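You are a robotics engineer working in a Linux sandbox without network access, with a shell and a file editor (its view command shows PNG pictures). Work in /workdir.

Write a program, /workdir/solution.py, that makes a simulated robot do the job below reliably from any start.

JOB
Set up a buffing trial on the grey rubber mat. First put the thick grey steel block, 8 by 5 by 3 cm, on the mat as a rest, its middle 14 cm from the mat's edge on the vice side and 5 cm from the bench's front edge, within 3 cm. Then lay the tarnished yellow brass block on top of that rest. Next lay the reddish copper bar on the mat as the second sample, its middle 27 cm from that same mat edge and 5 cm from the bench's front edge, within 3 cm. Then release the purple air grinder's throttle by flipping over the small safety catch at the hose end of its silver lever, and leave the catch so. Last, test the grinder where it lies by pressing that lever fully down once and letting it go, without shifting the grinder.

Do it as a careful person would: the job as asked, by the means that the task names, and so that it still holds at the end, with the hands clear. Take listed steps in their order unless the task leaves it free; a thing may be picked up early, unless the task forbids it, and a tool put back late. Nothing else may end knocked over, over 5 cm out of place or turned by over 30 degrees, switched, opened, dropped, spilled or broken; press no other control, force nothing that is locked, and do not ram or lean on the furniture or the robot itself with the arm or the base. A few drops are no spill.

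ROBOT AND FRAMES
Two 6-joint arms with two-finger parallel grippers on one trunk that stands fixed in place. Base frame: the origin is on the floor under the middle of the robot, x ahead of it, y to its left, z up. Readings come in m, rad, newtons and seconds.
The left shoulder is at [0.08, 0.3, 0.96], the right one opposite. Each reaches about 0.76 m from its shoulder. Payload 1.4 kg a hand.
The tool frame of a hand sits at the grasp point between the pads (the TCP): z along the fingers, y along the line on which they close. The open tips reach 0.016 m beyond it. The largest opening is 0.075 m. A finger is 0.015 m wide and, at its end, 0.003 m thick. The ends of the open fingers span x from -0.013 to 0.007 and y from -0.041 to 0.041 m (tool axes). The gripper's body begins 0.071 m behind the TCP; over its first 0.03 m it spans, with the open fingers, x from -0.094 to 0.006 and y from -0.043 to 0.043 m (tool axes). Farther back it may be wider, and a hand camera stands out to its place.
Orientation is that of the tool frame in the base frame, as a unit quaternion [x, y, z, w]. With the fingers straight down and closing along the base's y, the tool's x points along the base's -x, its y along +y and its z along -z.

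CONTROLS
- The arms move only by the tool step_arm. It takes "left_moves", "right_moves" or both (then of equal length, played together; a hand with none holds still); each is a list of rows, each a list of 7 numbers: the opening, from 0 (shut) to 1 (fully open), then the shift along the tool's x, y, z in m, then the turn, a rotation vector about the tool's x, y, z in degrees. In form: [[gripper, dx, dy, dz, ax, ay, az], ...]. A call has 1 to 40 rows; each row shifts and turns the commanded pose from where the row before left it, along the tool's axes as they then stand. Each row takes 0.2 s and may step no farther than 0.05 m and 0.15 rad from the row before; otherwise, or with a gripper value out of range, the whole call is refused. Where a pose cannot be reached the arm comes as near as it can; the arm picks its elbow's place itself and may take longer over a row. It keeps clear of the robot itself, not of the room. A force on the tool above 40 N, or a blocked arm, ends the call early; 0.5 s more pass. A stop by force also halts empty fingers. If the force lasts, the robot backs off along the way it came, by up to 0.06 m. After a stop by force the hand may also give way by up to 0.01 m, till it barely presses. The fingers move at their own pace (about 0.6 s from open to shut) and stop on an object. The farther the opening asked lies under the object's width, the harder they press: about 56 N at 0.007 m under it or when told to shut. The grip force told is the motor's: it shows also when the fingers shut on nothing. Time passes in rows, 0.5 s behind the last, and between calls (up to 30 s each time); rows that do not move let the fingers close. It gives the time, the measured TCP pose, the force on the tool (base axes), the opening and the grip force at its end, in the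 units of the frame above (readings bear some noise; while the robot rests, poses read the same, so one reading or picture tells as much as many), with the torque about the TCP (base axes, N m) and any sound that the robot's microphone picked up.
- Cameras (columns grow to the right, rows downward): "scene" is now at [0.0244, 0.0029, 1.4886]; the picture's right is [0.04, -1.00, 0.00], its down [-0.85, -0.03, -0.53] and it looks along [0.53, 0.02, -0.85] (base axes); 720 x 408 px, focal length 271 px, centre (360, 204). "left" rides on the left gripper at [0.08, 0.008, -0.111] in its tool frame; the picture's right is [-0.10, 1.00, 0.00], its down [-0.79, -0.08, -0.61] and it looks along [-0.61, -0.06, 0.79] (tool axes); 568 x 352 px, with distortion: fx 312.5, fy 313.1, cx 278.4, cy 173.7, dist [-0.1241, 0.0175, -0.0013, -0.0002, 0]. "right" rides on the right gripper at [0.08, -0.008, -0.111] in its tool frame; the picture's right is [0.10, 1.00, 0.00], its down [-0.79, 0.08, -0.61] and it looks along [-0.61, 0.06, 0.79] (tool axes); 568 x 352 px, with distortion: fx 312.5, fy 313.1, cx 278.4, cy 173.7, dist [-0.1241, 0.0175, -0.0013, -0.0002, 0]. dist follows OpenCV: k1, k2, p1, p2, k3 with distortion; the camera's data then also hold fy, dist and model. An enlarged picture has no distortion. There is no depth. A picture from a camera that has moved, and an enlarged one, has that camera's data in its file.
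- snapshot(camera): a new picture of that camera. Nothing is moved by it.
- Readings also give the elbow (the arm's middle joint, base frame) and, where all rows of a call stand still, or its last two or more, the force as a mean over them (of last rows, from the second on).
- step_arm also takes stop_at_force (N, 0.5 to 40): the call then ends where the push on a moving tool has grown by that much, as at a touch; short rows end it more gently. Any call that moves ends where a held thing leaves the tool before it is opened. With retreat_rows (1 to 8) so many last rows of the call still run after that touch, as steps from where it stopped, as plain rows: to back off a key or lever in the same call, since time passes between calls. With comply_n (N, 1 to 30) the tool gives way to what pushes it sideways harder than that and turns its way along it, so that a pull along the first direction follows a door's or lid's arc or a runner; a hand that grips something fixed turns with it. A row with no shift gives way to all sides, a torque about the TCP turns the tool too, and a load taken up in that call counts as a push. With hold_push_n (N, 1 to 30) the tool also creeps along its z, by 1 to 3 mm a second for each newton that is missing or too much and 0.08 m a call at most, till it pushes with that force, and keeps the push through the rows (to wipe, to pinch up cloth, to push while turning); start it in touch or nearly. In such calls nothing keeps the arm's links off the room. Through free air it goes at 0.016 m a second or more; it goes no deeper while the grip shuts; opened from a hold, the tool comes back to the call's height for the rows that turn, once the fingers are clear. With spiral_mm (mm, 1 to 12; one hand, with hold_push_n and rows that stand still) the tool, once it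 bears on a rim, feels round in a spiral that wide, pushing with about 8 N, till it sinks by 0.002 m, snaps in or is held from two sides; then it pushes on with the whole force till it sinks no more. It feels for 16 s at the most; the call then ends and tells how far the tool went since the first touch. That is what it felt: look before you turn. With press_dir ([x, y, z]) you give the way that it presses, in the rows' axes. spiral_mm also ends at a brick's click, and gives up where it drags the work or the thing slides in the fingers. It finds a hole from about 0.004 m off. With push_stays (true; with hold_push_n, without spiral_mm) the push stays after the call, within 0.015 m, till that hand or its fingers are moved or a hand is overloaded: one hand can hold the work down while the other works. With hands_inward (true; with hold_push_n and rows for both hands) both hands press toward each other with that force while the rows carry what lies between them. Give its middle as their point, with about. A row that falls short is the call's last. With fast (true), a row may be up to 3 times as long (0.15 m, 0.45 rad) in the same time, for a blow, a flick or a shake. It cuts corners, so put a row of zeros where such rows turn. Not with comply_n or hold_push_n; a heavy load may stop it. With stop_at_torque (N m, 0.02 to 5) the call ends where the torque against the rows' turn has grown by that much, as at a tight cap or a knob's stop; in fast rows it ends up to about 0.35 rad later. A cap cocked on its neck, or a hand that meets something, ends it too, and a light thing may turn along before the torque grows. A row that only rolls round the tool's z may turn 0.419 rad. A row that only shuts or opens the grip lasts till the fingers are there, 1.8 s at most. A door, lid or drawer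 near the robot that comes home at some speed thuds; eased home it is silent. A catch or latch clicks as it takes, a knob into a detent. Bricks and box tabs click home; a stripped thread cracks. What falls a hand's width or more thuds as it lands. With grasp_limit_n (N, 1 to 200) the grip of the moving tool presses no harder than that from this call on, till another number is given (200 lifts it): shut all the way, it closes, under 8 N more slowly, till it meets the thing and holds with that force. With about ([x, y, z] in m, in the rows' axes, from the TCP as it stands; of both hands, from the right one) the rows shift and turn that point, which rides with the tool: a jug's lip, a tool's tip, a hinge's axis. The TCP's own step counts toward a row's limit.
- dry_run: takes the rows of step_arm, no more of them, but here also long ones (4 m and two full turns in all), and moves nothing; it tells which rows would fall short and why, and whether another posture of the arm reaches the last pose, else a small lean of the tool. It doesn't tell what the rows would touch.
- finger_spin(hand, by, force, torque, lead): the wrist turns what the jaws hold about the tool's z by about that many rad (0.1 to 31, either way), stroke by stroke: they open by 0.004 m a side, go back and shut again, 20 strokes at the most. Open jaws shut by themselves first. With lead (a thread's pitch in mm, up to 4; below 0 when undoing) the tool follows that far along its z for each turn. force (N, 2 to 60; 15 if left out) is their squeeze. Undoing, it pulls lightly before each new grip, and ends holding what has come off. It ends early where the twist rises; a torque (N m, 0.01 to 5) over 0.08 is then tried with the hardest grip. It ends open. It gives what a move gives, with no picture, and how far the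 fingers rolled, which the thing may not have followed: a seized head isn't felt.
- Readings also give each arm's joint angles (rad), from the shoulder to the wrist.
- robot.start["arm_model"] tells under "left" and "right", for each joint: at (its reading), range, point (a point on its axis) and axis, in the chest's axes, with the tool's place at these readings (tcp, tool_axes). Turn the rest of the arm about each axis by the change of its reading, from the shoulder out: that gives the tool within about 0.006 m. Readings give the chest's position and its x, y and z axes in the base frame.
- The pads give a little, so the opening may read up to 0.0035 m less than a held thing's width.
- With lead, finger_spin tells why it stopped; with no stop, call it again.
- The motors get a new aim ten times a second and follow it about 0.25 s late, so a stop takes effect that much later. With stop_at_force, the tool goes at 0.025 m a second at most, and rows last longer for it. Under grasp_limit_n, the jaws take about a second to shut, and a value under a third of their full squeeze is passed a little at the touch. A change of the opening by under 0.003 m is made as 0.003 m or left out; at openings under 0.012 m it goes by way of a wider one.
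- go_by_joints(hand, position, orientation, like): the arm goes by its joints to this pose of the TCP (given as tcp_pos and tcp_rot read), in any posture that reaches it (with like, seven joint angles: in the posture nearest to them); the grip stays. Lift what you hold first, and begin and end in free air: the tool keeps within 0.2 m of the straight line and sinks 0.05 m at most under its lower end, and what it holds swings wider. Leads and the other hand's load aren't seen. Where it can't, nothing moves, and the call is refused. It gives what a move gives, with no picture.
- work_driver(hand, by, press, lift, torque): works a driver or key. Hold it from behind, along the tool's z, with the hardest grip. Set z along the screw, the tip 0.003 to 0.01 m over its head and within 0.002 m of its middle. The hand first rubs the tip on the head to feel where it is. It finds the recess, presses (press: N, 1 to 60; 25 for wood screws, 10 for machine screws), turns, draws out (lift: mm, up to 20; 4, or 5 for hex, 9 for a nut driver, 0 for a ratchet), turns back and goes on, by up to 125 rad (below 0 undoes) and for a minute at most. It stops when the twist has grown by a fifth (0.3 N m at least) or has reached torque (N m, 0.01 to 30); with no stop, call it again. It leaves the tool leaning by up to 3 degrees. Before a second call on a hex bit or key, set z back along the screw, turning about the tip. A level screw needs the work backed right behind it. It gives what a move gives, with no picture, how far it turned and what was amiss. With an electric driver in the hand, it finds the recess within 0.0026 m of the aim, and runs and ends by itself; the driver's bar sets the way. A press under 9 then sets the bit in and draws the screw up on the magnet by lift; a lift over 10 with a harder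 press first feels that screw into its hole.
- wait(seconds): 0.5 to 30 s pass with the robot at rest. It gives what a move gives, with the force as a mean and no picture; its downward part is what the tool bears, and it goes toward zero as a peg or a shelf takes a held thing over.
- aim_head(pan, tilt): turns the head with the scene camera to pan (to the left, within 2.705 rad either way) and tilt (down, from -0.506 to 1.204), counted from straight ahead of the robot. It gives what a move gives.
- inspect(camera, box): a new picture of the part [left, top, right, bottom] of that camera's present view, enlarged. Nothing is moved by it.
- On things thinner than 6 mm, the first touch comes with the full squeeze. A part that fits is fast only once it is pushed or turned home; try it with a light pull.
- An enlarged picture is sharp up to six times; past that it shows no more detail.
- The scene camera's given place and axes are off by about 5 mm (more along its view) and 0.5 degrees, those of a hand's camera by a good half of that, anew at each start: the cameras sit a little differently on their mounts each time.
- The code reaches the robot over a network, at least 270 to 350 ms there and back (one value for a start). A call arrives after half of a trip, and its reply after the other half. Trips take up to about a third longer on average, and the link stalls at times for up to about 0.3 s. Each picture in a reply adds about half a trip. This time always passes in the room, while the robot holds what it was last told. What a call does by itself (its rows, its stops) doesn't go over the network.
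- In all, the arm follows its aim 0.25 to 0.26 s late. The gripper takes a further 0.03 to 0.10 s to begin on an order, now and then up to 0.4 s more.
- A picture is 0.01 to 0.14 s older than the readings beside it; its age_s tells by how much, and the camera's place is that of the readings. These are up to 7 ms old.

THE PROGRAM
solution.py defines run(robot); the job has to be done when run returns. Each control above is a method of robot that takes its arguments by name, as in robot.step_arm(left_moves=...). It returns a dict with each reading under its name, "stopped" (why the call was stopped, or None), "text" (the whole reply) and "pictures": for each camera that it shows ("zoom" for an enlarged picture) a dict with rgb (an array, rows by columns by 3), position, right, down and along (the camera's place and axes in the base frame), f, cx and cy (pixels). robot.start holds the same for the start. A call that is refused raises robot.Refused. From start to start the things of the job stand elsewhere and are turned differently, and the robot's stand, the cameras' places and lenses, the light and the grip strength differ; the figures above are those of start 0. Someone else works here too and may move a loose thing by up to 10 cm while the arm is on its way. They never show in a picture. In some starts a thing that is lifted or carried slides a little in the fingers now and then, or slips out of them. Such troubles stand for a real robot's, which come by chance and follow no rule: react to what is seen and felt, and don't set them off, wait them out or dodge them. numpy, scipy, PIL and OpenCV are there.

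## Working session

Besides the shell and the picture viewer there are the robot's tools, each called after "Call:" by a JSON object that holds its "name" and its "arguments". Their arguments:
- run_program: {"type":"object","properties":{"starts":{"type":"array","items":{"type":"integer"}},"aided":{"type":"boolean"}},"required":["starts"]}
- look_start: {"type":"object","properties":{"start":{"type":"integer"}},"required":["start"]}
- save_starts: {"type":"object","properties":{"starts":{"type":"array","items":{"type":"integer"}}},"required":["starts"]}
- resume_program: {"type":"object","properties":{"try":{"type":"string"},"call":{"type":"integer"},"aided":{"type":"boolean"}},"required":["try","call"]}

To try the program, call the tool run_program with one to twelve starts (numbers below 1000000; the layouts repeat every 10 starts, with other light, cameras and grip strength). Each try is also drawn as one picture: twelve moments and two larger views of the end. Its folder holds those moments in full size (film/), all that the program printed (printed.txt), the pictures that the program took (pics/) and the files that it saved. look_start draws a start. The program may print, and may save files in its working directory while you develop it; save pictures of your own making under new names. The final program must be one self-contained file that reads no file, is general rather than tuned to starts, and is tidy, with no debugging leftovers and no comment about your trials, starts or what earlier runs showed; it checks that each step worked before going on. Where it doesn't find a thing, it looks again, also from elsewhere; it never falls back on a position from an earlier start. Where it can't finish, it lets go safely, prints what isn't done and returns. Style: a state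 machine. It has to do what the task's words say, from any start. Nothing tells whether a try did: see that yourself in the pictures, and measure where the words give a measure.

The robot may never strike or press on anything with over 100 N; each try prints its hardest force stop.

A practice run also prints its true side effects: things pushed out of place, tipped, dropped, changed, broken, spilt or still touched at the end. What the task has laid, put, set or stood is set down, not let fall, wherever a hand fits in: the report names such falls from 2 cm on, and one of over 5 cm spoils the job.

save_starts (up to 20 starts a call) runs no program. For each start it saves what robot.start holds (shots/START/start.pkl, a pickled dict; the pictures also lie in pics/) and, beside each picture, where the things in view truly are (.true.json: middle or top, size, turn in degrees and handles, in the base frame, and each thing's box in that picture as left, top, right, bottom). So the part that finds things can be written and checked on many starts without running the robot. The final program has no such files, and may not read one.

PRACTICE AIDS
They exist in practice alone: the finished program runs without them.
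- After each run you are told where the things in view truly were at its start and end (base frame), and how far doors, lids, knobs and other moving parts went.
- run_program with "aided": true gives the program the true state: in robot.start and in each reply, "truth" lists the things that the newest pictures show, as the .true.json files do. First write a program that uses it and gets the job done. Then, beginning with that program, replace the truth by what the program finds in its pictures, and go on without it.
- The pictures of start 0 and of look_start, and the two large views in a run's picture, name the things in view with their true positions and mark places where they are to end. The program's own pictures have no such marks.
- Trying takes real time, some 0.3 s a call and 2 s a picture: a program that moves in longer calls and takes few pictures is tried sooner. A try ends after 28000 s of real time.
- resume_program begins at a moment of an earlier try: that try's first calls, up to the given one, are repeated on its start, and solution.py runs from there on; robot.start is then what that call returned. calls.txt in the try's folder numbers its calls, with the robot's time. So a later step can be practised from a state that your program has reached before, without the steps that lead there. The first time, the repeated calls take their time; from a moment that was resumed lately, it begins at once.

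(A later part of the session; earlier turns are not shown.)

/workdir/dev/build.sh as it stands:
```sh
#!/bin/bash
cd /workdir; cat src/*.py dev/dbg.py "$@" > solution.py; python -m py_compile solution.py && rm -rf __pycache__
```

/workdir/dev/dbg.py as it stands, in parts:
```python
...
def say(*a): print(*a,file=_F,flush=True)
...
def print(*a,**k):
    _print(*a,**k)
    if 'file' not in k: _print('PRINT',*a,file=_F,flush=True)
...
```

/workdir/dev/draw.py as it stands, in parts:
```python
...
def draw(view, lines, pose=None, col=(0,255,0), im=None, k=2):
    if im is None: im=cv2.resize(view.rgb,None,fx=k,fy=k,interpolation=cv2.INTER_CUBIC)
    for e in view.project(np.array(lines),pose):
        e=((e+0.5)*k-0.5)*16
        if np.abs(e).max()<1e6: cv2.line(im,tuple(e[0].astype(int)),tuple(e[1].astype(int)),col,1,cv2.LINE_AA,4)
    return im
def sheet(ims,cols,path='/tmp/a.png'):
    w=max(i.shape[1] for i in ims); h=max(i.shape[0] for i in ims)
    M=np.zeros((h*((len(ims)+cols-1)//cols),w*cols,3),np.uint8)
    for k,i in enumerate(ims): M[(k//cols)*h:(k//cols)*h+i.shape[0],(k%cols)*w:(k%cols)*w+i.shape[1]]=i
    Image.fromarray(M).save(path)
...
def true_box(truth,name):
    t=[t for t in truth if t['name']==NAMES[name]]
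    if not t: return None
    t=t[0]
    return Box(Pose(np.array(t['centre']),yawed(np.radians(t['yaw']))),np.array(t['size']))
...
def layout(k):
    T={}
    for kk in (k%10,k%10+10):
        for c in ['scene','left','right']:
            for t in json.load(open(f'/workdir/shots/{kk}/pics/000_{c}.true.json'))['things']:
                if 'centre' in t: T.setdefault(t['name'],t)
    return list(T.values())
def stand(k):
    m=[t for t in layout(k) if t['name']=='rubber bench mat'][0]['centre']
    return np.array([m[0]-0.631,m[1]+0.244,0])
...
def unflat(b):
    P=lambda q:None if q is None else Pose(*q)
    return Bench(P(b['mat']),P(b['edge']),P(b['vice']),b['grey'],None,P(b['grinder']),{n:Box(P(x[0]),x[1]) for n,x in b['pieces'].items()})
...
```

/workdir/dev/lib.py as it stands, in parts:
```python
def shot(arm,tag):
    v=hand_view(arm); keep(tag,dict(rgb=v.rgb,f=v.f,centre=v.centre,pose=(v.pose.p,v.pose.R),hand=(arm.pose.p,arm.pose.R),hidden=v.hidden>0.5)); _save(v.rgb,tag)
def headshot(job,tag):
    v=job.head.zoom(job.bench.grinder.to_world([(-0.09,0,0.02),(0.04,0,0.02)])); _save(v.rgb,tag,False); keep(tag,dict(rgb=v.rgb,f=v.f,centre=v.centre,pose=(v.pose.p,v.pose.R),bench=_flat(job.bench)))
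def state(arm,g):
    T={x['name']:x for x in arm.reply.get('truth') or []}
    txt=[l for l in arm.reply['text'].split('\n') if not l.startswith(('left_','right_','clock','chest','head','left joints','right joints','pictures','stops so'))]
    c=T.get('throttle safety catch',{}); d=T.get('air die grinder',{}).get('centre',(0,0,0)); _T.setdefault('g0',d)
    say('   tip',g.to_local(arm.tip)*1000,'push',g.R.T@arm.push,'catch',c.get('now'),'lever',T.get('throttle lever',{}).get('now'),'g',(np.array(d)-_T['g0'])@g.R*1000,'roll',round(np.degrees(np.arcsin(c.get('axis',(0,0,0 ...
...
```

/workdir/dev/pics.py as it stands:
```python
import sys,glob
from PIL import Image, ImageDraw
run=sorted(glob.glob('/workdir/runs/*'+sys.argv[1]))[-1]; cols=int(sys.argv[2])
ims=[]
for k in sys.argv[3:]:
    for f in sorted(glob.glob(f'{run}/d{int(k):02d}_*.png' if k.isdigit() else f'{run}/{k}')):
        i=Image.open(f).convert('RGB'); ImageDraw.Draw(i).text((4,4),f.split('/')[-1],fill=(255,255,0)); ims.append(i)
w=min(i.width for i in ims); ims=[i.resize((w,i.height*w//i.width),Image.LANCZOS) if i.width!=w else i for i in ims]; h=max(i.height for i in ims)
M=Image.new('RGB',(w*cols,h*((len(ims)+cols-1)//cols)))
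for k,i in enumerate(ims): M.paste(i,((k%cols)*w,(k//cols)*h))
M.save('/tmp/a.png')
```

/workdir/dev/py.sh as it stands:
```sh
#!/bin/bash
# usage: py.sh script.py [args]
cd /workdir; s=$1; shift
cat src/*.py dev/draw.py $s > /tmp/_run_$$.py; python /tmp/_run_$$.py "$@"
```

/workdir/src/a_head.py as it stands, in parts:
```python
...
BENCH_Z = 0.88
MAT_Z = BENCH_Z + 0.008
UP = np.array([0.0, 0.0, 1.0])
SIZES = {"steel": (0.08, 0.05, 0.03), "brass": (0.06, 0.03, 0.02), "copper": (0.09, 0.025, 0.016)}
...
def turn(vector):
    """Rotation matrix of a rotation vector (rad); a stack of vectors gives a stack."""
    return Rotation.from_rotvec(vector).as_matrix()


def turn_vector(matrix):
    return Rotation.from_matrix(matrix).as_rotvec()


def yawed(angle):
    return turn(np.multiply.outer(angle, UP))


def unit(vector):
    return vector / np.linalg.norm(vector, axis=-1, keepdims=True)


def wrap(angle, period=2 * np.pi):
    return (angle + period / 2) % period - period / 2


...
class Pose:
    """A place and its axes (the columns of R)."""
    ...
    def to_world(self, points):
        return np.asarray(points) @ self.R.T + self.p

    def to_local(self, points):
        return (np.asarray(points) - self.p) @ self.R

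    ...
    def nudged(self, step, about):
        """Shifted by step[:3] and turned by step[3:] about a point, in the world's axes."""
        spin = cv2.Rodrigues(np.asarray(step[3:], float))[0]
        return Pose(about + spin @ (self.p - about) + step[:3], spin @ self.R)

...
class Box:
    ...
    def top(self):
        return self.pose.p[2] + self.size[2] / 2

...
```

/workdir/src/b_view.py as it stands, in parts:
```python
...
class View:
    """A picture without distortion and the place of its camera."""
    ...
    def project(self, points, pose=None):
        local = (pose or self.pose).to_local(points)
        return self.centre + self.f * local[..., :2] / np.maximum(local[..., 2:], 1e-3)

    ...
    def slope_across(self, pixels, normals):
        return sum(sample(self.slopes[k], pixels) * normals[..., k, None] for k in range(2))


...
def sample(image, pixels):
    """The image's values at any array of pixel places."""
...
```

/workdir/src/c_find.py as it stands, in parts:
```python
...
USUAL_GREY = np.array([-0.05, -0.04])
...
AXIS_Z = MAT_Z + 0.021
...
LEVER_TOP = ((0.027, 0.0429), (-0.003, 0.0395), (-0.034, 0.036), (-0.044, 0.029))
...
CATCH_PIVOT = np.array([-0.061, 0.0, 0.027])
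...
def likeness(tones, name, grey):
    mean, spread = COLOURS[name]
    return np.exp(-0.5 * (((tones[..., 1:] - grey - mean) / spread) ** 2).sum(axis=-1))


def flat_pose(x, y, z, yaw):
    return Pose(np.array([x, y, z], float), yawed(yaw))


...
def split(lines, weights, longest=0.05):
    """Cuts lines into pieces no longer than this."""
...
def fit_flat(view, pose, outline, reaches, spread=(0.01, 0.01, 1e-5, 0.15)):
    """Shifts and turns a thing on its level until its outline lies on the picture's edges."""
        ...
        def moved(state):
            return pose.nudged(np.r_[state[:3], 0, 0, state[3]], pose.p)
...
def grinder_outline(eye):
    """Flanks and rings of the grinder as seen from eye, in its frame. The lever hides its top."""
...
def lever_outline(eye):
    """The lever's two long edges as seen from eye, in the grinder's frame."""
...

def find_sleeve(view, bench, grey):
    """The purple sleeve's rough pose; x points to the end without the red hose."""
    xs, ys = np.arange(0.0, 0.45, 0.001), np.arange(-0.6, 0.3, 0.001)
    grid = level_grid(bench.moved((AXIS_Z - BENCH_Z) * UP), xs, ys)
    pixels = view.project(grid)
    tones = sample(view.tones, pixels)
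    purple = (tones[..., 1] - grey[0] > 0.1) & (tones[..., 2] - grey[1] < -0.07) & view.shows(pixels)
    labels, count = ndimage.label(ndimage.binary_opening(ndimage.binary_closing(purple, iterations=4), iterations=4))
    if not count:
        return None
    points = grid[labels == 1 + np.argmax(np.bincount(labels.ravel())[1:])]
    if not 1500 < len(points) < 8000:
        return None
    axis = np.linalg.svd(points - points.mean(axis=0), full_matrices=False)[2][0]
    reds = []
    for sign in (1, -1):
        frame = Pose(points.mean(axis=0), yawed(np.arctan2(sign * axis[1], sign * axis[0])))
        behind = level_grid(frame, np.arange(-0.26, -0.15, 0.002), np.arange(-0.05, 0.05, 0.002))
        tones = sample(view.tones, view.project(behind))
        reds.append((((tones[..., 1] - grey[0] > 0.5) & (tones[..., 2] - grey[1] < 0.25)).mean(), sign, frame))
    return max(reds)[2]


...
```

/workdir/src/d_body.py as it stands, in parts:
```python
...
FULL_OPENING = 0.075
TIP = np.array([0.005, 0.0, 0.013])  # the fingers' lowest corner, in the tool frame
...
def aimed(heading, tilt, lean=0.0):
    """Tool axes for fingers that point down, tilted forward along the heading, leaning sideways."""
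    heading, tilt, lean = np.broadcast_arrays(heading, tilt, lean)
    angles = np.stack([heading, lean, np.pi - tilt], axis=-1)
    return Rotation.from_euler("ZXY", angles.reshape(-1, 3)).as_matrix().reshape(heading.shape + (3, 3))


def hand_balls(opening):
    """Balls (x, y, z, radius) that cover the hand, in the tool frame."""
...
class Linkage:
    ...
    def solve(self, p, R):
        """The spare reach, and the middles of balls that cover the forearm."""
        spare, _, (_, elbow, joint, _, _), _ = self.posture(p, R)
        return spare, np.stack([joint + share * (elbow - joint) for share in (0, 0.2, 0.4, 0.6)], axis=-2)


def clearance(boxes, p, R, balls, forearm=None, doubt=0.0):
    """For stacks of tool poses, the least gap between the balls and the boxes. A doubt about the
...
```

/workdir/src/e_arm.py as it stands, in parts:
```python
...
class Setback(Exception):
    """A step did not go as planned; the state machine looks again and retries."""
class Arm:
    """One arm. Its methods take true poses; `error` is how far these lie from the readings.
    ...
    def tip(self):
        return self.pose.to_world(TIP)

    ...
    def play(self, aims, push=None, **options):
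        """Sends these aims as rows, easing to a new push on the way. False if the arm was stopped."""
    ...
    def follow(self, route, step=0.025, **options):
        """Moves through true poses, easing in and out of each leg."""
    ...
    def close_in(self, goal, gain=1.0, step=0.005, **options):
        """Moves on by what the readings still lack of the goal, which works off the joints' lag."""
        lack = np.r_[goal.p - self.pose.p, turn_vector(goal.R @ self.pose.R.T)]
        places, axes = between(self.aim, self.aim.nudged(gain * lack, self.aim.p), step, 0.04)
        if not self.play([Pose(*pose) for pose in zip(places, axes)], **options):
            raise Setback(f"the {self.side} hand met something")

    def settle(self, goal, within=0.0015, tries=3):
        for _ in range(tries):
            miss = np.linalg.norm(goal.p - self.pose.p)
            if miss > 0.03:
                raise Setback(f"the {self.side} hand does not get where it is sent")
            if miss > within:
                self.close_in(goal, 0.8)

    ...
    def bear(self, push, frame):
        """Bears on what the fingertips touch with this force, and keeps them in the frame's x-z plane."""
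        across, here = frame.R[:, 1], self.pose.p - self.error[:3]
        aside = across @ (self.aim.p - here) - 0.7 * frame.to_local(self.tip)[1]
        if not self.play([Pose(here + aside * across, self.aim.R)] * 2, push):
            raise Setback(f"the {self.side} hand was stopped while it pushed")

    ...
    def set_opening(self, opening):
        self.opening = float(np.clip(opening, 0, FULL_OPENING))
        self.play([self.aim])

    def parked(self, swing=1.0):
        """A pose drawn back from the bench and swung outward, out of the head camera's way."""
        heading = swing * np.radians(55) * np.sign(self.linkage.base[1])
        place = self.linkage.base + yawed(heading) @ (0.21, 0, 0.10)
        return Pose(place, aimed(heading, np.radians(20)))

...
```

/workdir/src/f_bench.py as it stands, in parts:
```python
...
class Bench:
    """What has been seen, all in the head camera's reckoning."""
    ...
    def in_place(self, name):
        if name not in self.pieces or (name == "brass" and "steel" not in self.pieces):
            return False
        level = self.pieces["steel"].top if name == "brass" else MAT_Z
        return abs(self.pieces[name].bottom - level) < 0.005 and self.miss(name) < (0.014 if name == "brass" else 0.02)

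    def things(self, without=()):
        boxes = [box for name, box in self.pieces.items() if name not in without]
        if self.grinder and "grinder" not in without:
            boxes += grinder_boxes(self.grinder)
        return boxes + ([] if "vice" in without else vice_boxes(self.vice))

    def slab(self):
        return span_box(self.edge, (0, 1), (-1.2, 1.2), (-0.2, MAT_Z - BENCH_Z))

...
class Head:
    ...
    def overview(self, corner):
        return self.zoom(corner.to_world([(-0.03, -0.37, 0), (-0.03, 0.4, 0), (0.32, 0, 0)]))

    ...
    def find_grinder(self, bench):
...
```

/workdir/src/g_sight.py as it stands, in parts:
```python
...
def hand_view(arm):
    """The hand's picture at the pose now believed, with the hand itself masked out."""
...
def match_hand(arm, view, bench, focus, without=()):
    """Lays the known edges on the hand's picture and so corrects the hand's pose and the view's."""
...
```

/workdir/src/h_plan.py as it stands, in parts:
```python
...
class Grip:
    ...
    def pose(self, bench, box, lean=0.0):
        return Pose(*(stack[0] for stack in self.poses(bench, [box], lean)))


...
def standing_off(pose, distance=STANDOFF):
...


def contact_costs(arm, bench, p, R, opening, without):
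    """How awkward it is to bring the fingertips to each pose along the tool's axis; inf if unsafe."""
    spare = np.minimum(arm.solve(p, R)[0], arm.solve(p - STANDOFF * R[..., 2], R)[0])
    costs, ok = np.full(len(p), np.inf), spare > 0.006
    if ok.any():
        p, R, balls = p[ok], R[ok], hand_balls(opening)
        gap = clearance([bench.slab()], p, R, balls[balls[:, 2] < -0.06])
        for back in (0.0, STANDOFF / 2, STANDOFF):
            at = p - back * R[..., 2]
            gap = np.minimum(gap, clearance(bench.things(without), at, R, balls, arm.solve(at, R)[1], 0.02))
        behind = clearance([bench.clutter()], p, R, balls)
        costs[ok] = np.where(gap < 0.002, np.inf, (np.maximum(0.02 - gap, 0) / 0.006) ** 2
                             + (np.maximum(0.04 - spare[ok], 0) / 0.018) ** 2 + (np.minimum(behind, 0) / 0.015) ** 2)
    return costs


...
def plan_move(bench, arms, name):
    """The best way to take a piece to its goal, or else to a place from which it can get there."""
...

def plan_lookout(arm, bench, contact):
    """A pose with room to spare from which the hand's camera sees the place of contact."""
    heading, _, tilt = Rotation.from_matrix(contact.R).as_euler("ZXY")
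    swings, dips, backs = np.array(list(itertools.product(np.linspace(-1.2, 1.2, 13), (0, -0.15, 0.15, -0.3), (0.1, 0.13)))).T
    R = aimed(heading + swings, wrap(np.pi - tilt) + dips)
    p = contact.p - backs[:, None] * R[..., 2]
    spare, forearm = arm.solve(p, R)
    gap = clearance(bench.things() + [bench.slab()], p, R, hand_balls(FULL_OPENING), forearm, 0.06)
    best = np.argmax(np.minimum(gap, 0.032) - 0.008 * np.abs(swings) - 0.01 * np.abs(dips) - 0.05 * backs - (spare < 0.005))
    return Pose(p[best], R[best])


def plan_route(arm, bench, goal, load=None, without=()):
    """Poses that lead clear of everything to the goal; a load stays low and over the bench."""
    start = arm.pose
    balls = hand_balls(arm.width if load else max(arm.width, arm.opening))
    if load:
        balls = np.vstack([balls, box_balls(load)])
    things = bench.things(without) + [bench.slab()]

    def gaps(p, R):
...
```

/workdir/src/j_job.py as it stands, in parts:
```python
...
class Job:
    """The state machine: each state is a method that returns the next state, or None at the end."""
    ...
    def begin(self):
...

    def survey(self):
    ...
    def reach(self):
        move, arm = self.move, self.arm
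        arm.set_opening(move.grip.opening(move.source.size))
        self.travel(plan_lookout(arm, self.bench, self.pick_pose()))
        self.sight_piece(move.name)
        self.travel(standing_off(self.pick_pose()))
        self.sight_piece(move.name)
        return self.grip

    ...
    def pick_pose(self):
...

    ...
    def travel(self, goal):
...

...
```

```bash
cd /workdir && cat >> dev/draw.py <<'EOF'
class FakeRobot: pass
def world(k,done=True):
    rb=FakeRobot(); rb.start=pickle.load(open(f'/workdir/shots/{k}/start.pkl','rb')); o=stand(k)
    arms=[Arm(rb,s) for s in ('left','right')]
    P=lambda x,y,z,a: flat_pose(x+o[0],y+o[1],z,np.radians(a))
    b=Bench(P(.4047,.116,MAT_Z,-1),P(.4,.116,BENCH_Z,0),P(.4,.438,BENCH_Z,0),USUAL_GREY,None,P(.557,.026,AXIS_Z,78),{n:true_box(layout(k),n) for n in SIZES})
    if done:
        for n in SIZES:
            for it in range(3):
                b.pieces[n]=plan_move(b,arms,n).target
                if b.in_place(n): break
    return b,arms
EOF
cat > /tmp/t4.py <<'EOF'
np.set_printoptions(precision=0,linewidth=250)
for k in (0,2,1,5):
    b,arms=world(k); g=b.grinder
    hs=np.arange(-180,31,15); ts=np.arange(15,66,10)
    for arm in arms:
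        print(k,arm.side,'heading rel. to grinder axis',hs)
        for t in ts:
            R=aimed(g.yaw+np.radians(hs),np.radians(t)); c=0
            for z in(0.043,0.025):
                c=np.maximum(c,contact_costs(arm,b,g.to_world((0.015,0,z))-R@TIP,R,0.01,('grinder',)))
            print('  tilt',t,' '.join('   .' if not np.isfinite(x) else f'{x:4.0f}' for x in c))
EOF
dev/py.sh /tmp/t4.py
```

```text
0 left heading rel. to grinder axis [-180 -165 -150 -135 -120 -105  -90  -75  -60  -45  -30  -15    0   15   30]
  tilt 15    .    .    .    .    .    .    .    .    .    .    .    .    .    .    .
  tilt 25    .    .    .    .    .    .    .    .    .    .    .    .    .    .    .
  tilt 35    .    .    .    3    1    1    1    3    .    .    .    .    .    .    .
  tilt 45    .    .    1    0    0    0    0    0    1    .    .    .    .    .    .
  tilt 55    .    .    0    0    0    0    0    0    4    .    .    .    .    .    .
  tilt 65    .    1    0    0    0    0    0    2    .    .    .    .    .    .    .
0 right heading rel. to grinder axis [-180 -165 -150 -135 -120 -105  -90  -75  -60  -45  -30  -15    0   15   30]
  tilt 15    .    .    .    .    .    .    .    .    .    .    .    .    .    .    .
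  tilt 25    .    .    .    .    .    .    .    .    .    .    .    .    .    .    .
  tilt 35    .    .    .    .    .    .    .    .    .    .    .    .    .    .    .
  tilt 45    .    .    .    .    .    .    .    3    1    0    1    2    .    .    .
  tilt 55    .    .    .    .    .    .    2    0    4    9    3    0    1    .    .
  tilt 65    .    .    .    .    .    .    0    2    .    .    .    0    0    .    .
2 left heading rel. to grinder axis [-180 -165 -150 -135 -120 -105  -90  -75  -60  -45  -30  -15    0   15   30]
  tilt 15    .    .    .    .    .    .    .    .    .    .    .    .    .    .    .
  tilt 25    .    .    .    .    .    .    .    .    .    .    .    .    .    .    .
  tilt 35    .    .    .    .    .    .    .    .    .    .    .    .    .    .    .
  tilt 45    .    .    .    .    1    1    1    3    .    .    .    .    .    .    .
  tilt 55    .    .    3    0    0    0    0    0    3    .    .    .    .    .    .
  tilt 65    .    .    0    0    0    0    0    2    .    .    .    .    .    .    .
2 right heading rel. to grinder axis [-180 -165 -150 -135 -120 -105  -90  -75  -60  -45  -30  -15    0   15   30]
  tilt 15    .    .    .    .    .    .    .    .    .    .    .    .    .    .    .
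  tilt 25    .    .    .    .    .    .    .    .    .    .    .    .    .    .    .
  tilt 35    .    .    .    .    .    .    .    .    .    .    .    .    .    .    .
  tilt 45    .    .    .    .    .    .    .    .    .    .    .    .    .    .    .
  tilt 55    .    .    .    .    .    .    .    2    2    .    3    3    .    .    .
  tilt 65    .    .    .    .    .    .    2    2    .    .    .    0    3    .    .
1 left heading rel. to grinder axis [-180 -165 -150 -135 -120 -105  -90  -75  -60  -45  -30  -15    0   15   30]
  tilt 15    .    .    .    .    .    .    .    .    .    .    .    .    .    .    .
  tilt 25    .    .    .    .    .    .    .    .    .    .    .    .    .    .    .
  tilt 35    .    .    .    .    .    .    .    .    .    .    .    .    .    .    .
  tilt 45    .    .    .    .    .    4    .    .    .    .    .    .    .    .    .
  tilt 55    .    .    .    0    0    0    0    1    .    .    .    .    .    .    .
  tilt 65    .    .    0    0    0    0    0    2    .    .    .    .    .    .    .
1 right heading rel. to grinder axis [-180 -165 -150 -135 -120 -105  -90  -75  -60  -45  -30  -15    0   15   30]
  tilt 15    .    .    .    .    .    .    .    .    .    .    .    .    .    .    .
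  tilt 25    .    .    .    .    .    .    .    .    .    .    .    .    .    .    .
  tilt 35    .    .    .    .    .    .    .    .    .    .    .    .    .    .    .
  tilt 45    .    .    .    .    .    .    .    .    2    2    .    .    .    .    .
  tilt 55    .    .    .    .    .    .    2    0    .    6    4    1    .    .    .
  tilt 65    .    .    .    .    .    .    0    2    .    .    .    0    1    .    .
5 left heading rel. to grinder axis [-180 -165 -150 -135 -120 -105  -90  -75  -60  -45  -30  -15    0   15   30]
  tilt 15    .    .    .    .    .    .    .    .    .    .    .    .    .    .    .
  tilt 25    .    .    .    .    .    .    .    .    .    .    .    .    .    .    .
  tilt 35    .    .    .    .    .    .    .    .    .    .    .    .    .    .    .
  tilt 45    .    .    .    .    .    .    .    .    .    .    .    .    .    .    .
  tilt 55    .    .    .    .    .    .    .    .    .    .    .    .    .    .    .
  tilt 65    .    .    .    .    1    1    2    .    .    .    .    .    .    .    .
5 right heading rel. to grinder axis [-180 -165 -150 -135 -120 -105  -90  -75  -60  -45  -30  -15    0   15   30]
  tilt 15    .    .    .    .    .    .    .    .    .    .    .    .    .    .    .
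  tilt 25    .    .    .    .    .    .    .    .    .    .    .    .    .    .    .
  tilt 35    .    .    .    .    .    .    .    .    .    .    .    .    .    .    .
  tilt 45    .    .    .    .    .    .    .    .    .    .    .    .    .    .    .
  tilt 55    .    .    .    .    .    .    .    1    .    6    5    .    .    .    .
  tilt 65    .    .    .    .    .    .    0    0    .    .    .    4    .    .    .
```

```bash
cd /workdir && python - <<'EOF'
p='src/h_plan.py'; s=open(p).read()
a=s.index("def plan_lookout"); b=s.index("def plan_route")
s=s[:a]+'''def plan_touch(bench, arms, frames, tip, headings, costs, opening):
    """The arm and the hand's pose, in a part's frame, for keeping the fingertips at this point of
    the part while it moves through the frames. Each heading comes with a cost of its own."""
    tilts = np.radians(np.arange(35, 70, 2))
    R = aimed(headings[:, None], tilts).reshape(-1, 3, 3)
    p = tip - R @ TIP
    total = np.array([sum(contact_costs(arm, bench, frame.to_world(p), frame.R @ R, opening, ("grinder",))
                          for frame in frames) for arm in arms])
    total += (costs[:, None] + ((tilts - 0.7) / 0.3) ** 2).ravel()
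    if not np.isfinite(total.min()):
        raise Setback("no hand can reach the grinder safely")
    arm, best = np.unravel_index(total.argmin(), total.shape)
    return arms[arm], Pose(p[best], R[best])


def plan_lookout(arm, bench, focus, contact):
    """A pose with room to spare from which the hand's camera sees the focus and what lies around it."""
    heading, _, tilt = Rotation.from_matrix(contact.R).as_euler("ZXY")
    swings, tilts, backs = np.array(list(itertools.product(
        np.linspace(-1.2, 1.2, 13), np.linspace(0.25, 0.95, 8), (0.11, 0.135, 0.16)))).T
    R = aimed(heading + swings, tilts)
    p = focus - backs[:, None] * R[..., 2]
    spare, forearm = arm.solve(p, R)
    gap = clearance(bench.things() + [bench.slab()], p, R, hand_balls(FULL_OPENING), forearm, 0.06)
    awkward = 0.008 * np.abs(swings) + 0.02 * np.abs(tilts - min(wrap(np.pi - tilt), 0.6)) + 0.05 * np.abs(backs - 0.125)
    best = np.argmax(np.minimum(gap, 0.032) - awkward - (spare < 0.005))
    return Pose(p[best], R[best])


'''+s[b:]
s=s.replace('''        gap = clearance([bench.slab()], p, R, balls[balls[:, 2] < -0.06])
''','''        gap = clearance([bench.slab()] + bench.things(), p, R, balls[balls[:, 2] < -0.06])
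''')
open(p,'w').write(s)
p='src/j_job.py'; s=open(p).read()
s=s.replace("plan_lookout(arm, self.bench, self.pick_pose())","plan_lookout(arm, self.bench, move.source.pose.p, self.pick_pose())")
open(p,'w').write(s)
EOF
sed -n 1,8p dev/lib.py > /tmp/lib.py; cat >> /tmp/lib.py <<'EOF'
def catch_frame(g,lean): return g@Pose(CATCH_PIVOT,turn((0,lean,0)))
def sight(job,focus):
    if not match_hand(job.arm,hand_view(job.arm),job.bench,focus): raise Setback('no match')
def come(job,contact,opening,rise):
    b,arm=job.bench,job.arm; g=b.grinder
    arm.set_opening(FULL_OPENING)
    job.travel(plan_lookout(arm,b,g.to_world((-0.03,0.04,0)),contact)); sight(job,g.p)
    arm.set_opening(opening)
    job.travel(standing_off(contact,0.015).moved((rise+0.01)*UP))
    arm.close_in(contact.moved(rise*UP)); sight(job,contact.p); state(arm,g)
    arm.settle(contact.moved(rise*UP)); state(arm,g)
def pinch(job,arms):
    b=job.bench; g=b.grinder
    H=np.radians(np.arange(-110,-69,5)); leans=np.radians((-10,20,53))
    arm,grasp=plan_touch(b,arms,[catch_frame(g,l) for l in leans],np.array([0,-0.003,0.009]),H,((H+np.pi/2)/0.15)**2,0.02)
    job.arm=arm; say('PINCH',arm.side,Rotation.from_matrix(grasp.R).as_euler('ZXY',degrees=True))
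    start=catch_frame(g,leans[0])@grasp
    come(job,start,0.02,0.02)
    arm.close_in(start); 
    for k in range(4):
        sight(job,start.p); state(arm,g)
        if np.linalg.norm(arm.pose.p-start.p)<0.002: break
        arm.close_in(start,0.8)
    arm.set_opening(0); state(arm,g); say('w',arm.width,arm.reply[arm.side+'_finger_force']); shot(arm,'c1')
    pivot=catch_frame(g,0).p+arm.pose.p-start.p-arm.error[:3]; base=Pose(arm.reading.p,arm.aim.R)
    done=0
    for phi in (15,30,45,55,60,64,68):
        arm.play([base.nudged(np.r_[0,0,0,g.R[:,1]*a],pivot) for a in np.radians(np.linspace(done,phi,1+int(np.ceil((phi-done)/2.5)))[1:])]); done=phi
        say(phi,'w',arm.width,arm.reply[arm.side+'_finger_force'],np.degrees(turn_vector(arm.pose.R@start.R.T)@g.R)); state(arm,g)
        if phi==30: shot(arm,'c')
        if 'click' in arm.heard: break
    shot(arm,'cend')
    arm.set_opening(0.01); state(arm,g)
    arm.follow([arm.pose.moved(0.02*unit(UP-arm.pose.R[:,2]))],0.005); state(arm,g); arm.follow([standing_off(arm.pose,0.04).moved(0.01*UP)],0.012); state(arm,g); shot(arm,'after')
def press(job,arms,want=-np.pi/2,opening=0):
    b=job.bench; g=b.grinder
    H=np.radians(np.arange(-150,1,5)); frames=[g.moved(g.R@(0.015,0,z)) for z in (0.0415,0.026)]
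    arm,grasp=plan_touch(b,arms,frames,np.zeros(3),H,((H-want)/0.3)**2,opening)
    job.arm=arm; say('PRESS',arm.side,Rotation.from_matrix(grasp.R).as_euler('ZXY',degrees=True))
    start=frames[0]@grasp
    come(job,start,opening,0.008)
    arm.close_in(start.moved(-0.002*UP),step=0.003); state(arm,g); shot(arm,'p0')
    f=1
    for it in range(30):
        z=arm.tip[2]
        arm.bear(-f*UP,g); state(arm,g)
        if f>12 or abs(g.to_local(arm.tip)[1])>0.012: break
        f+=0.9-140*max(0,z-arm.tip[2])
    shot(arm,'p')
    for k in np.linspace(1,0,6)[1:]: arm.bear(-f*k*UP,g); state(arm,g)
    arm.follow([arm.pose.moved(0.03*UP)],0.005); state(arm,g); shot(arm,'pend')
    arm.follow([standing_off(arm.pose,0.05).moved(0.01*UP)],0.012)
EOF
cat /tmp/lib.py - > /tmp/exp.py <<'EOF'
def experiment(robot):
    job=Job(robot); job.begin(); job.head.survey(job.bench); b=job.bench; g=b.grinder
    headshot(job,'upright')
    pinch(job,job.arms)
    job.travel(job.arm.parked()); job.arm.matched=False
    headshot(job,'flipped')
    b.overview=job.head.overview(b.mat); g2=job.head.find_grinder(b); say('MOVED',g.to_local(g2.p)*1000,np.degrees(g2.yaw-g.yaw)); g=b.grinder=g2
    press(job,job.arms)
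    job.travel(job.arm.parked()); headshot(job,'end')
EOF
head -9 /tmp/lib.py | cut -c1-100; dev/build.sh /tmp/exp.py
```

```text
def shot(arm,tag):
    v=hand_view(arm); keep(tag,dict(rgb=v.rgb,f=v.f,centre=v.centre,pose=(v.pose.p,v.pose.R),hand=(a
def headshot(job,tag):
    v=job.head.zoom(job.bench.grinder.to_world([(-0.09,0,0.02),(0.04,0,0.02)])); _save(v.rgb,tag,Fal
def state(arm,g):
    T={x['name']:x for x in arm.reply.get('truth') or []}
    txt=[l for l in arm.reply['text'].split('\n') if not l.startswith(('left_','right_','clock','che
    c=T.get('throttle safety catch',{}); d=T.get('air die grinder',{}).get('centre',(0,0,0)); _T.set
def catch_frame(g,lean): return g@Pose(CATCH_PIVOT,turn((0,lean,0)))
```

```bash
cd /workdir && (sed -n 1,9p dev/lib.py; sed -n '9,$p' /tmp/lib.py) > /tmp/l2 && mv /tmp/l2 /tmp/lib.py && sed -n '/^def experiment/,$p' /tmp/exp.py > /tmp/e1.py && cat /tmp/lib.py /tmp/e1.py > /tmp/exp.py && sed -n 8,10p /tmp/exp.py | cut -c1-80 && dev/build.sh /tmp/exp.py
```

```text
    c=T.get('throttle safety catch',{}); d=T.get('air die grinder',{}).get('cent
    say('   tip',g.to_local(arm.tip)*1000,'push',g.R.T@arm.push,'catch',c.get('n
def catch_frame(g,lean): return g@Pose(CATCH_PIVOT,turn((0,lean,0)))
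```

Call:
{"name": "run_program", "arguments": {"starts": [2], "aided": true}}

```text
start 2: the program ran to its end; ended at 132 s after 78 calls; force stops 0; side effects: none; picture: runs/018_start2/film.png
truly, at the start (base frame, m): rough steel block middle [0.511, 0.207, 0.895], turned -173.0 degrees; rubber bench mat top [0.525, -0.16, 0.888], turned -90.0 degrees; tarnished brass block middle [0.606, 0.208, 0.89], turned -180.0 degrees; tarnished copper bar middle [0.568, 0.281, 0.888], turned 0.0 degrees; throttle lever middle [0.601, 0.001, 0.942], turned to -0.0 degrees (shut 0.0, open 10.0); vice jaw middle [0.418, 0.438, 0.955], slid to -0.0004 (shut -0.036, open 0.07); vice handle middle [0.324, 0.438, 0.933], turned to -39.4 degrees (shut 0.0, open 360.0); vice tommy bar middle [0.321, 0.48, 0.882], slid to -0.0 (shut 0.0, open 0.132); air hose coupler middle [0.58, -0.097, 0.908], turned -12.0 degrees; fine buffing disc middle [0.635, 0.157, 0.909], turned -12.0 degrees; grinder spindle middle [0.631, 0.136, 0.909], turned to 0.0 degrees (shut 0.0, open 360.0); rubber bench mat middle [0.681, -0.244, 0.884], turned -91.0 degrees; coupler locking sleeve middle [0.584, -0.076, 0.908], slid to -0.0 (shut 0.0, open 0.005); lamp power switch middle [0.429, 0.0, 0.767], turned to 14.0 degrees (shut -14.0, open 14.0); air die grinder middle [0.602, 0.007, 0.912], turned -12.0 degrees; stainless rag can middle [0.75, 0.34, 0.971], turned -90.0 degrees
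truly, at the end (base frame, m): rough steel block middle [0.511, 0.207, 0.895], turned -173.0 degrees; rubber bench mat top [0.525, -0.16, 0.888], turned -90.0 degrees; tarnished brass block middle [0.606, 0.208, 0.89], turned -180.0 degrees; tarnished copper bar middle [0.568, 0.281, 0.888], turned 0.0 degrees; throttle safety catch middle [0.564, -0.017, 0.939], turned to 64.6 degrees (shut 0.0, open 65.0); throttle lever middle [0.571, 0.008, 0.938], turned to -0.0 degrees (shut 0.0, open 10.0); air die grinder middle [0.587, 0.01, 0.912], turned -14.0 degrees; grinder spindle middle [0.621, 0.139, 0.909], turned to -0.3 degrees (shut 0.0, open 360.0); fine buffing disc middle [0.626, 0.159, 0.909], turned -14.0 degrees; coupler locking sleeve middle [0.569, -0.072, 0.909], slid to -0.0 (shut 0.0, open 0.005); air hose coupler middle [0.564, -0.093, 0.909], turned -14.0 degrees; steel bushing middle [0.725, 0.138, 0.888], turned -90.0 degrees; cutting oil bottle middle [0.793, 0.038, 0.953], turned -90.0 degrees; oil bottle nozzle cap middle [0.793, 0.038, 1.03], turned -90.0 degrees; drilled steel strap middle [0.771, 0.183, 0.881], turned -129.0 degrees; pin punch middle [0.825, 0.121, 0.885], turned 174.0 degrees
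truly, parts that move: throttle lever turns from 0 (shut) to 10 (open) degrees: -0 at the start, -0 to -0 on the way, -0 at the end; vice jaw slides from -36 (shut) to 70 (open) mm: -0.4 at the start, -0.4 to -0.4 on the way, -0.4 at the end; vice handle turns from 0 (shut) to 360 (open) degrees: -39.4 at the start, -39.4 to -39.4 on the way, -39.4 at the end; vice tommy bar slides from 0 (shut) to 132 (open) mm: -0 at the start, -0 to -0 on the way, -0 at the end; grinder spindle turns from 0 (shut) to 360 (open) degrees: 0 at the start, -0.3 to 0.1 on the way, -0.3 at the end; coupler locking sleeve slides from 0 (shut) to 5 (open) mm: -0 at the start, -0 to -0 on the way, -0 at the end; lamp power switch turns from -14 (shut) to 14 (open) degrees: 14 at the start, 14 to 14 on the way, 14 at the end; throttle safety catch turns from 0 (shut) to 65 (open) degrees: -0 at the start, -0 to 64.6 on the way, 64.6 at the end
EXCEPTION s)
    ~~~~~^^^^^^^^^^^^^^
  File "solution.py", line 1656, in press
    arm.bear(-f*UP,g); state(arm,g)
    ~~~~~~~~^^^^^^^^^
  File "solution.py", line 810, in bear
    raise Setback(f"the {self.side} hand was stopped while it pushed")
<run_path>.Setback: the left hand was stopped while it pushed
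```

```bash
cd /workdir && grep -v "^ t" runs/018_start2/log.txt | cut -c1-200
```

```text
MOUNT d01 left True [-4.  -2.   2.9]
MOUNT d02 right True [-1.8  1.6 -3.1]
SURVEY d03 26s edge [447.1 117.6 880. ] -0.1 vice [ -0.3 315.8  -0. ] grinder (array([153.7, -88.7,  29. ]), np.float64(76.7)) steel[60.1 89.9 15. ]7 brass[150.4  90.4  10. ]-1 copper[116.2 162.7   8.
PINCH left [-90.   0. 125.]
MATCH d05 True firm 0.91 err [-3.6  4.3 -3.5][-1.   1.7 -0.2] 1.6s
MATCH d06 True firm 0.94 err [-6.5  4.4 -4.5][-0.   1.3 -0.5] 1.0s
   tip [-62.4  -1.1  58.6] push [0. 0. 0.] catch -0.0 lever -0.0 g [0. 0. 0.] roll 0
   tip [-62.   -5.   56.6] push [0. 0. 0.] catch -0.0 lever -0.0 g [0. 0. 0.] roll 0
MATCH d07 True firm 0.95 err [-5.5  5.1 -5.7][-0.2  1.4 -0.8] 1.2s
   tip [-60.5  -1.1  34.5] push [0. 0. 0.] catch -0.0 lever -0.0 g [0. 0. 0.] roll 0
MATCH d08 True firm 0.95 err [-4.3  6.9 -5. ][-0.3  1.4 -0.8] 1.1s
   tip [-60.5  -2.2  35.4] push [0. 0. 0.] catch -0.0 lever -0.0 g [0. 0. 0.] roll 0
MATCH d09 True firm 0.95 err [-3.7  7.4 -5. ][-0.3  1.3 -0.8] 1.6s
   tip [-62.1  -4.6  36.4] push [0. 0. 0.] catch -0.0 lever -0.0 g [0. 0. 0.] roll 0
   tip [-62.   -5.3  37.8] push [0. 0. 0.] catch 3.9 lever -0.0 g [0. 0. 1.] roll 0
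w 0.0025 49.9
15 w 0.0025 50.6 [-0.4 15.1  0.9]
   tip [-57.3  -7.4  37.5] push [0. 0. 0.] catch 19.0 lever -0.0 g [0. 0. 1.] roll 1
30 w 0.0025 49.7 [-0.8 29.8  1.3]
   tip [-55.   -7.6  36.1] push [0. 0. 0.] catch 33.9 lever -0.0 g [0. 0. 1.] roll 1
45 w 0.0025 49.9 [-0.4 44.5  1.6]
   tip [-52.5  -8.4  34.1] push [0. 0. 0.] catch 48.6 lever -0.0 g [0. 0. 1.] roll 1
55 w 0.0025 49.7 [ 0.2 54.3  1.2]
   tip [-52.3  -6.3  31.4] push [0. 0. 0.] catch 58.3 lever -0.0 g [-0.5  1.9  1. ] roll 1
60 w 0.0025 49.6 [ 0.7 59.6  1.9]
   tip [-51.3  -7.1  30.2] push [0. 0. 0.] catch 63.7 lever -0.0 g [-0.2  1.   1. ] roll 1 heard: click
   tip [-53.2  -6.9  31.7] push [0. 0. 0.] catch 63.8 lever -0.0 g [-0.2  1.   1. ] roll 1
   tip [-47.4   5.   37.4] push [0. 0. 0.] catch 63.9 lever -0.0 g [0.1 4.1 1. ] roll -5
   tip [-30.2  37.7  60.6] push [0. 0. 0.] catch 63.9 lever -0.0 g [-0.6  7.   1. ] roll -13
MOVED [0.4 5.8 0. ] -1.3281586983980669
PRESS left [-90.   0. 133.]
MATCH d15 True firm 0.88 err [-3.1  5.  -7.1][-1.   0.9 -0.3] 1.6s
MATCH d16 True firm 0.74 err [-8.8  6.  -1.4][-0.6  1.  -0.4] 1.1s
   tip [15.3  5.  55.3] push [0. 0. 0.] catch 63.9 lever -0.0 g [-0.8  7.   1. ] roll -13
   tip [15.1 -0.3 49.3] push [0. 0. 0.] catch 63.9 lever -0.0 g [-0.8  7.   1. ] roll -13
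   tip [16.1  0.6 38.9] push [0. 0. 0.] catch 64.0 lever -0.0 g [-1.1  8.   1. ] roll -13
   tip [16.2 -0.4 38.6] push [ 0.  0. -1.] catch 64.1 lever -0.0 g [-0.1  8.2  1. ] roll -14
   tip [16.1 -0.2 38.6] push [ 0.   0.  -1.9] catch 64.1 lever -0.0 g [-0.1  8.2  1. ] roll -14
   tip [17.6  6.1 31.6] push [ 0.   0.  -2.8] catch 64.2 lever -0.0 g [-0.4 13.3  0. ] roll -25
   tip [17.4  3.4 23.2] push [ 0.   0.  -2.7] catch 64.2 lever -0.0 g [-0.9 15.3  0. ] roll -30
   tip [16.8 -4.7 17.4] push [ 0.   0.  -2.4] catch 64.3 lever -0.0 g [-0.9 15.3  0. ] roll -32
   tip [15.6 -6.3 17.2] push [ 0.   0.  -2.5] catch 64.3 lever -0.0 g [-0.6 14.3  0. ] roll -29
   tip [14.  -2.4 19. ] push [ 0.   0.  -3.4] catch 64.3 lever -0.0 g [-0.2 16.5  0. ] roll -35
   tip [13.8 -0.5 19.5] push [ 0.   0.  -4.3] catch 64.4 lever -0.0 g [-0.7 18.4  0. ] roll -38
   tip [13.5  1.2 20.7] push [ 0.   0.  -5.2] catch 64.4 lever -0.0 g [-0.9 19.4  0. ] roll -41
   tip [13.   1.6 20.2] push [ 0.   0.  -6.1] catch 64.5 lever -0.0 g [-0.9 19.4  0. ] roll -41
   tip [13.1 -2.3 18.9] push [ 0.   0.  -6.9] catch 64.5 lever -0.0 g [-0.4 17.5  0. ] roll -35
   tip [13.  -2.9 19. ] push [ 0.   0.  -7.6] catch 64.5 lever -0.0 g [-1.1 16.2  0. ] roll -33
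   tip [13.  -1.  19.1] push [ 0.   0.  -8.5] catch 64.6 lever -0.0 g [-0.4 17.5  0. ] roll -35
   tip [12.9 -0.9 18.8] push [ 0.   0.  -9.4] catch 64.6 lever -0.0 g [-0.4 17.5  0. ] roll -35
Traceback (most recent call last):
  File "solution.py", line 1599, in run
    try: globals().get('experiment',_run)(robot)
         ~~~~~~~~~~~~~~~~~~~~~~~~~~~~~~~~^^^^^^^
  File "solution.py", line 1670, in experiment
    press(job,job.arms)
    ~~~~~^^^^^^^^^^^^^^
  File "solution.py", line 1656, in press
    arm.bear(-f*UP,g); state(arm,g)
    ~~~~~~~~^^^^^^^^^
  File "solution.py", line 810, in bear
    raise Setback(f"the {self.side} hand was stopped while it pushed")
<run_path>.Setback: the left hand was stopped while it pushed
```

```bash
cd /workdir && ls runs/018_start2 | tr '\n' ' '; dev/py.sh dev/pics.py 018_start2 3 5 9 12 13 14 15 16 17 4
```

```text
calls.txt d01_mount.png d02_mount.png d03_survey.png d04_upright.png d05_match.png d06_match.png d07_match.png d08_match.png d09_match.png d10_c1.png d11_c.png d12_cend.png d13_after.png d14_flipped.png d15_match.png d16_match.png d17_p0.png film film.png log.pkl log.txt pics printed.txt solution.py 
```

View /tmp/a.png

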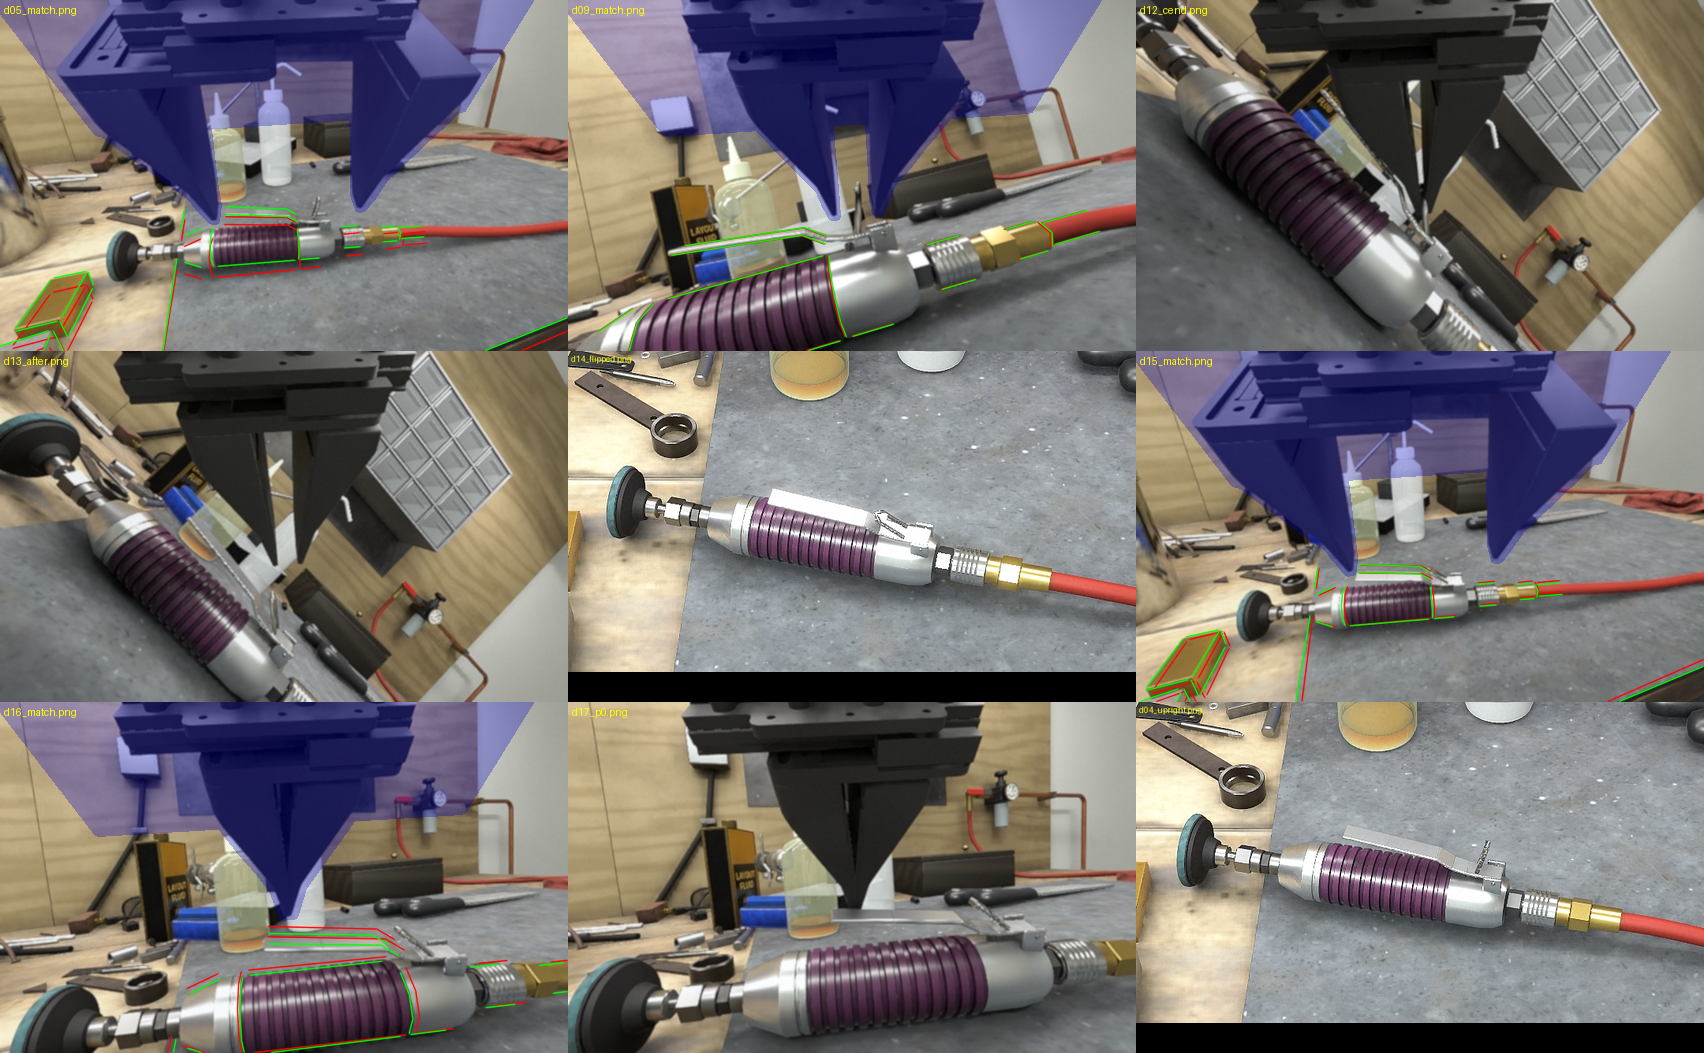

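```bash
cd /workdir && python - <<'EOF'
p='src/c_find.py'; s=open(p).read()
s=s.replace('''def find_sleeve(''','''def rolled(grinder, angle):
    return Pose(grinder.p, yawed(grinder.yaw) @ turn((angle, 0, 0)))


def righted(grinder):
    """Where the grinder would lie if it rolled on until its lever is on top."""
    level = rolled(grinder, 0.0)
    return level.moved(level.R[:, 1] * (AXIS_Z - MAT_Z) * np.arctan2(grinder.R[2, 1], grinder.R[2, 2]))


def catch_frame(grinder, lean):
    """On the catch's hinge, with z along the catch."""
    return grinder @ Pose(CATCH_PIVOT, turn((0, lean, 0)))


def find_roll(view, grinder, grey):
    """The grinder turned about its axis until the lever's edges and its bare face fit the picture."""
    face = [(x, y, z) for x, z in np.linspace(LEVER_TOP[0], LEVER_TOP[2], 12) for y in (-0.004, 0, 0.004)]

    def score(angle):
        pose = rolled(grinder, angle)
        lines, _ = lever_outline(pose.to_local(view.pose.p))
        ends = view.project(pose.to_world(lines))
        normals = unit(ends[:, 1] - ends[:, 0])[:, ::-1] * (-1, 1)
        slopes = view.slope_across(np.linspace(ends[:, 0], ends[:, 1], 12), normals).mean(axis=0)
        purple = likeness(sample(view.tones, view.project(pose.to_world(face))), "purple", grey).mean()
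        return np.sqrt(np.linalg.norm(slopes, axis=-1)).mean() * (1 - purple) * (1 - 0.2 * abs(angle))
    angles = np.radians(np.arange(-50, 50, 0.25))
    return rolled(grinder, angles[ndimage.gaussian_filter1d([score(angle) for angle in angles], 3).argmax()])


def find_sleeve(''')
open(p,'w').write(s)
EOF
cat >> dev/draw.py <<'EOF'
def mk(r):
    v=View(dict(rgb=r['rgb'],f=r['f'],cx=r['centre'][0]+.5,cy=r['centre'][1]+.5,position=r['pose'][0],right=r['pose'][1][:,0],down=r['pose'][1][:,1],along=r['pose'][1][:,2]))
    if 'hidden' in r: v.hidden=r['hidden'].astype(np.float32)
    return v
def kept(run): return pickle.load(open(sorted(glob.glob(f'/workdir/runs/*{run}'))[-1]+'/log.pkl','rb'))
def roll_of(g): return round(np.degrees(np.arctan2(g.R[2,1],g.R[2,2])),1)
EOF
cat > /tmp/t5.py <<'EOF'
ims=[]
for run in sorted(glob.glob('/workdir/runs/01[2-8]*')):
    for t,r in kept(run.split('/')[-1]):
        if t in('upright','flipped','end'):
            v=mk(r); b=unflat(r['bench'])
            g,firm,_=max((fit_flat(v,b.grinder.moved(b.grinder.R[:,1]*d),grinder_outline,(12,8,4,2)) for d in(-.02,-.01,0,.01,.02)),key=lambda f:f[1])
            t0=time.time(); g=find_roll(v,g,b.grey); print(run[-11:],t,round(firm,2),roll_of(g),round(time.time()-t0,2))
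            e=g.to_local(v.pose.p); im=draw(v,g.to_world(np.concatenate([lever_outline(e)[0],grinder_outline(e)[0]])),k=1); ims.append(im[130:330,150:560])
sheet(ims,4)
EOF
dev/py.sh /tmp/t5.py
```

```text
/013_start2 upright 0.86 -1.5 0.05
/013_start2 flipped 0.87 -47.2 0.05
/015_start2 upright 0.86 -1.5 0.06
/016_start2 upright 0.87 -1.5 0.05
/018_start2 upright 0.87 -1.5 0.05
/018_start2 flipped 0.88 -14.2 0.06
```

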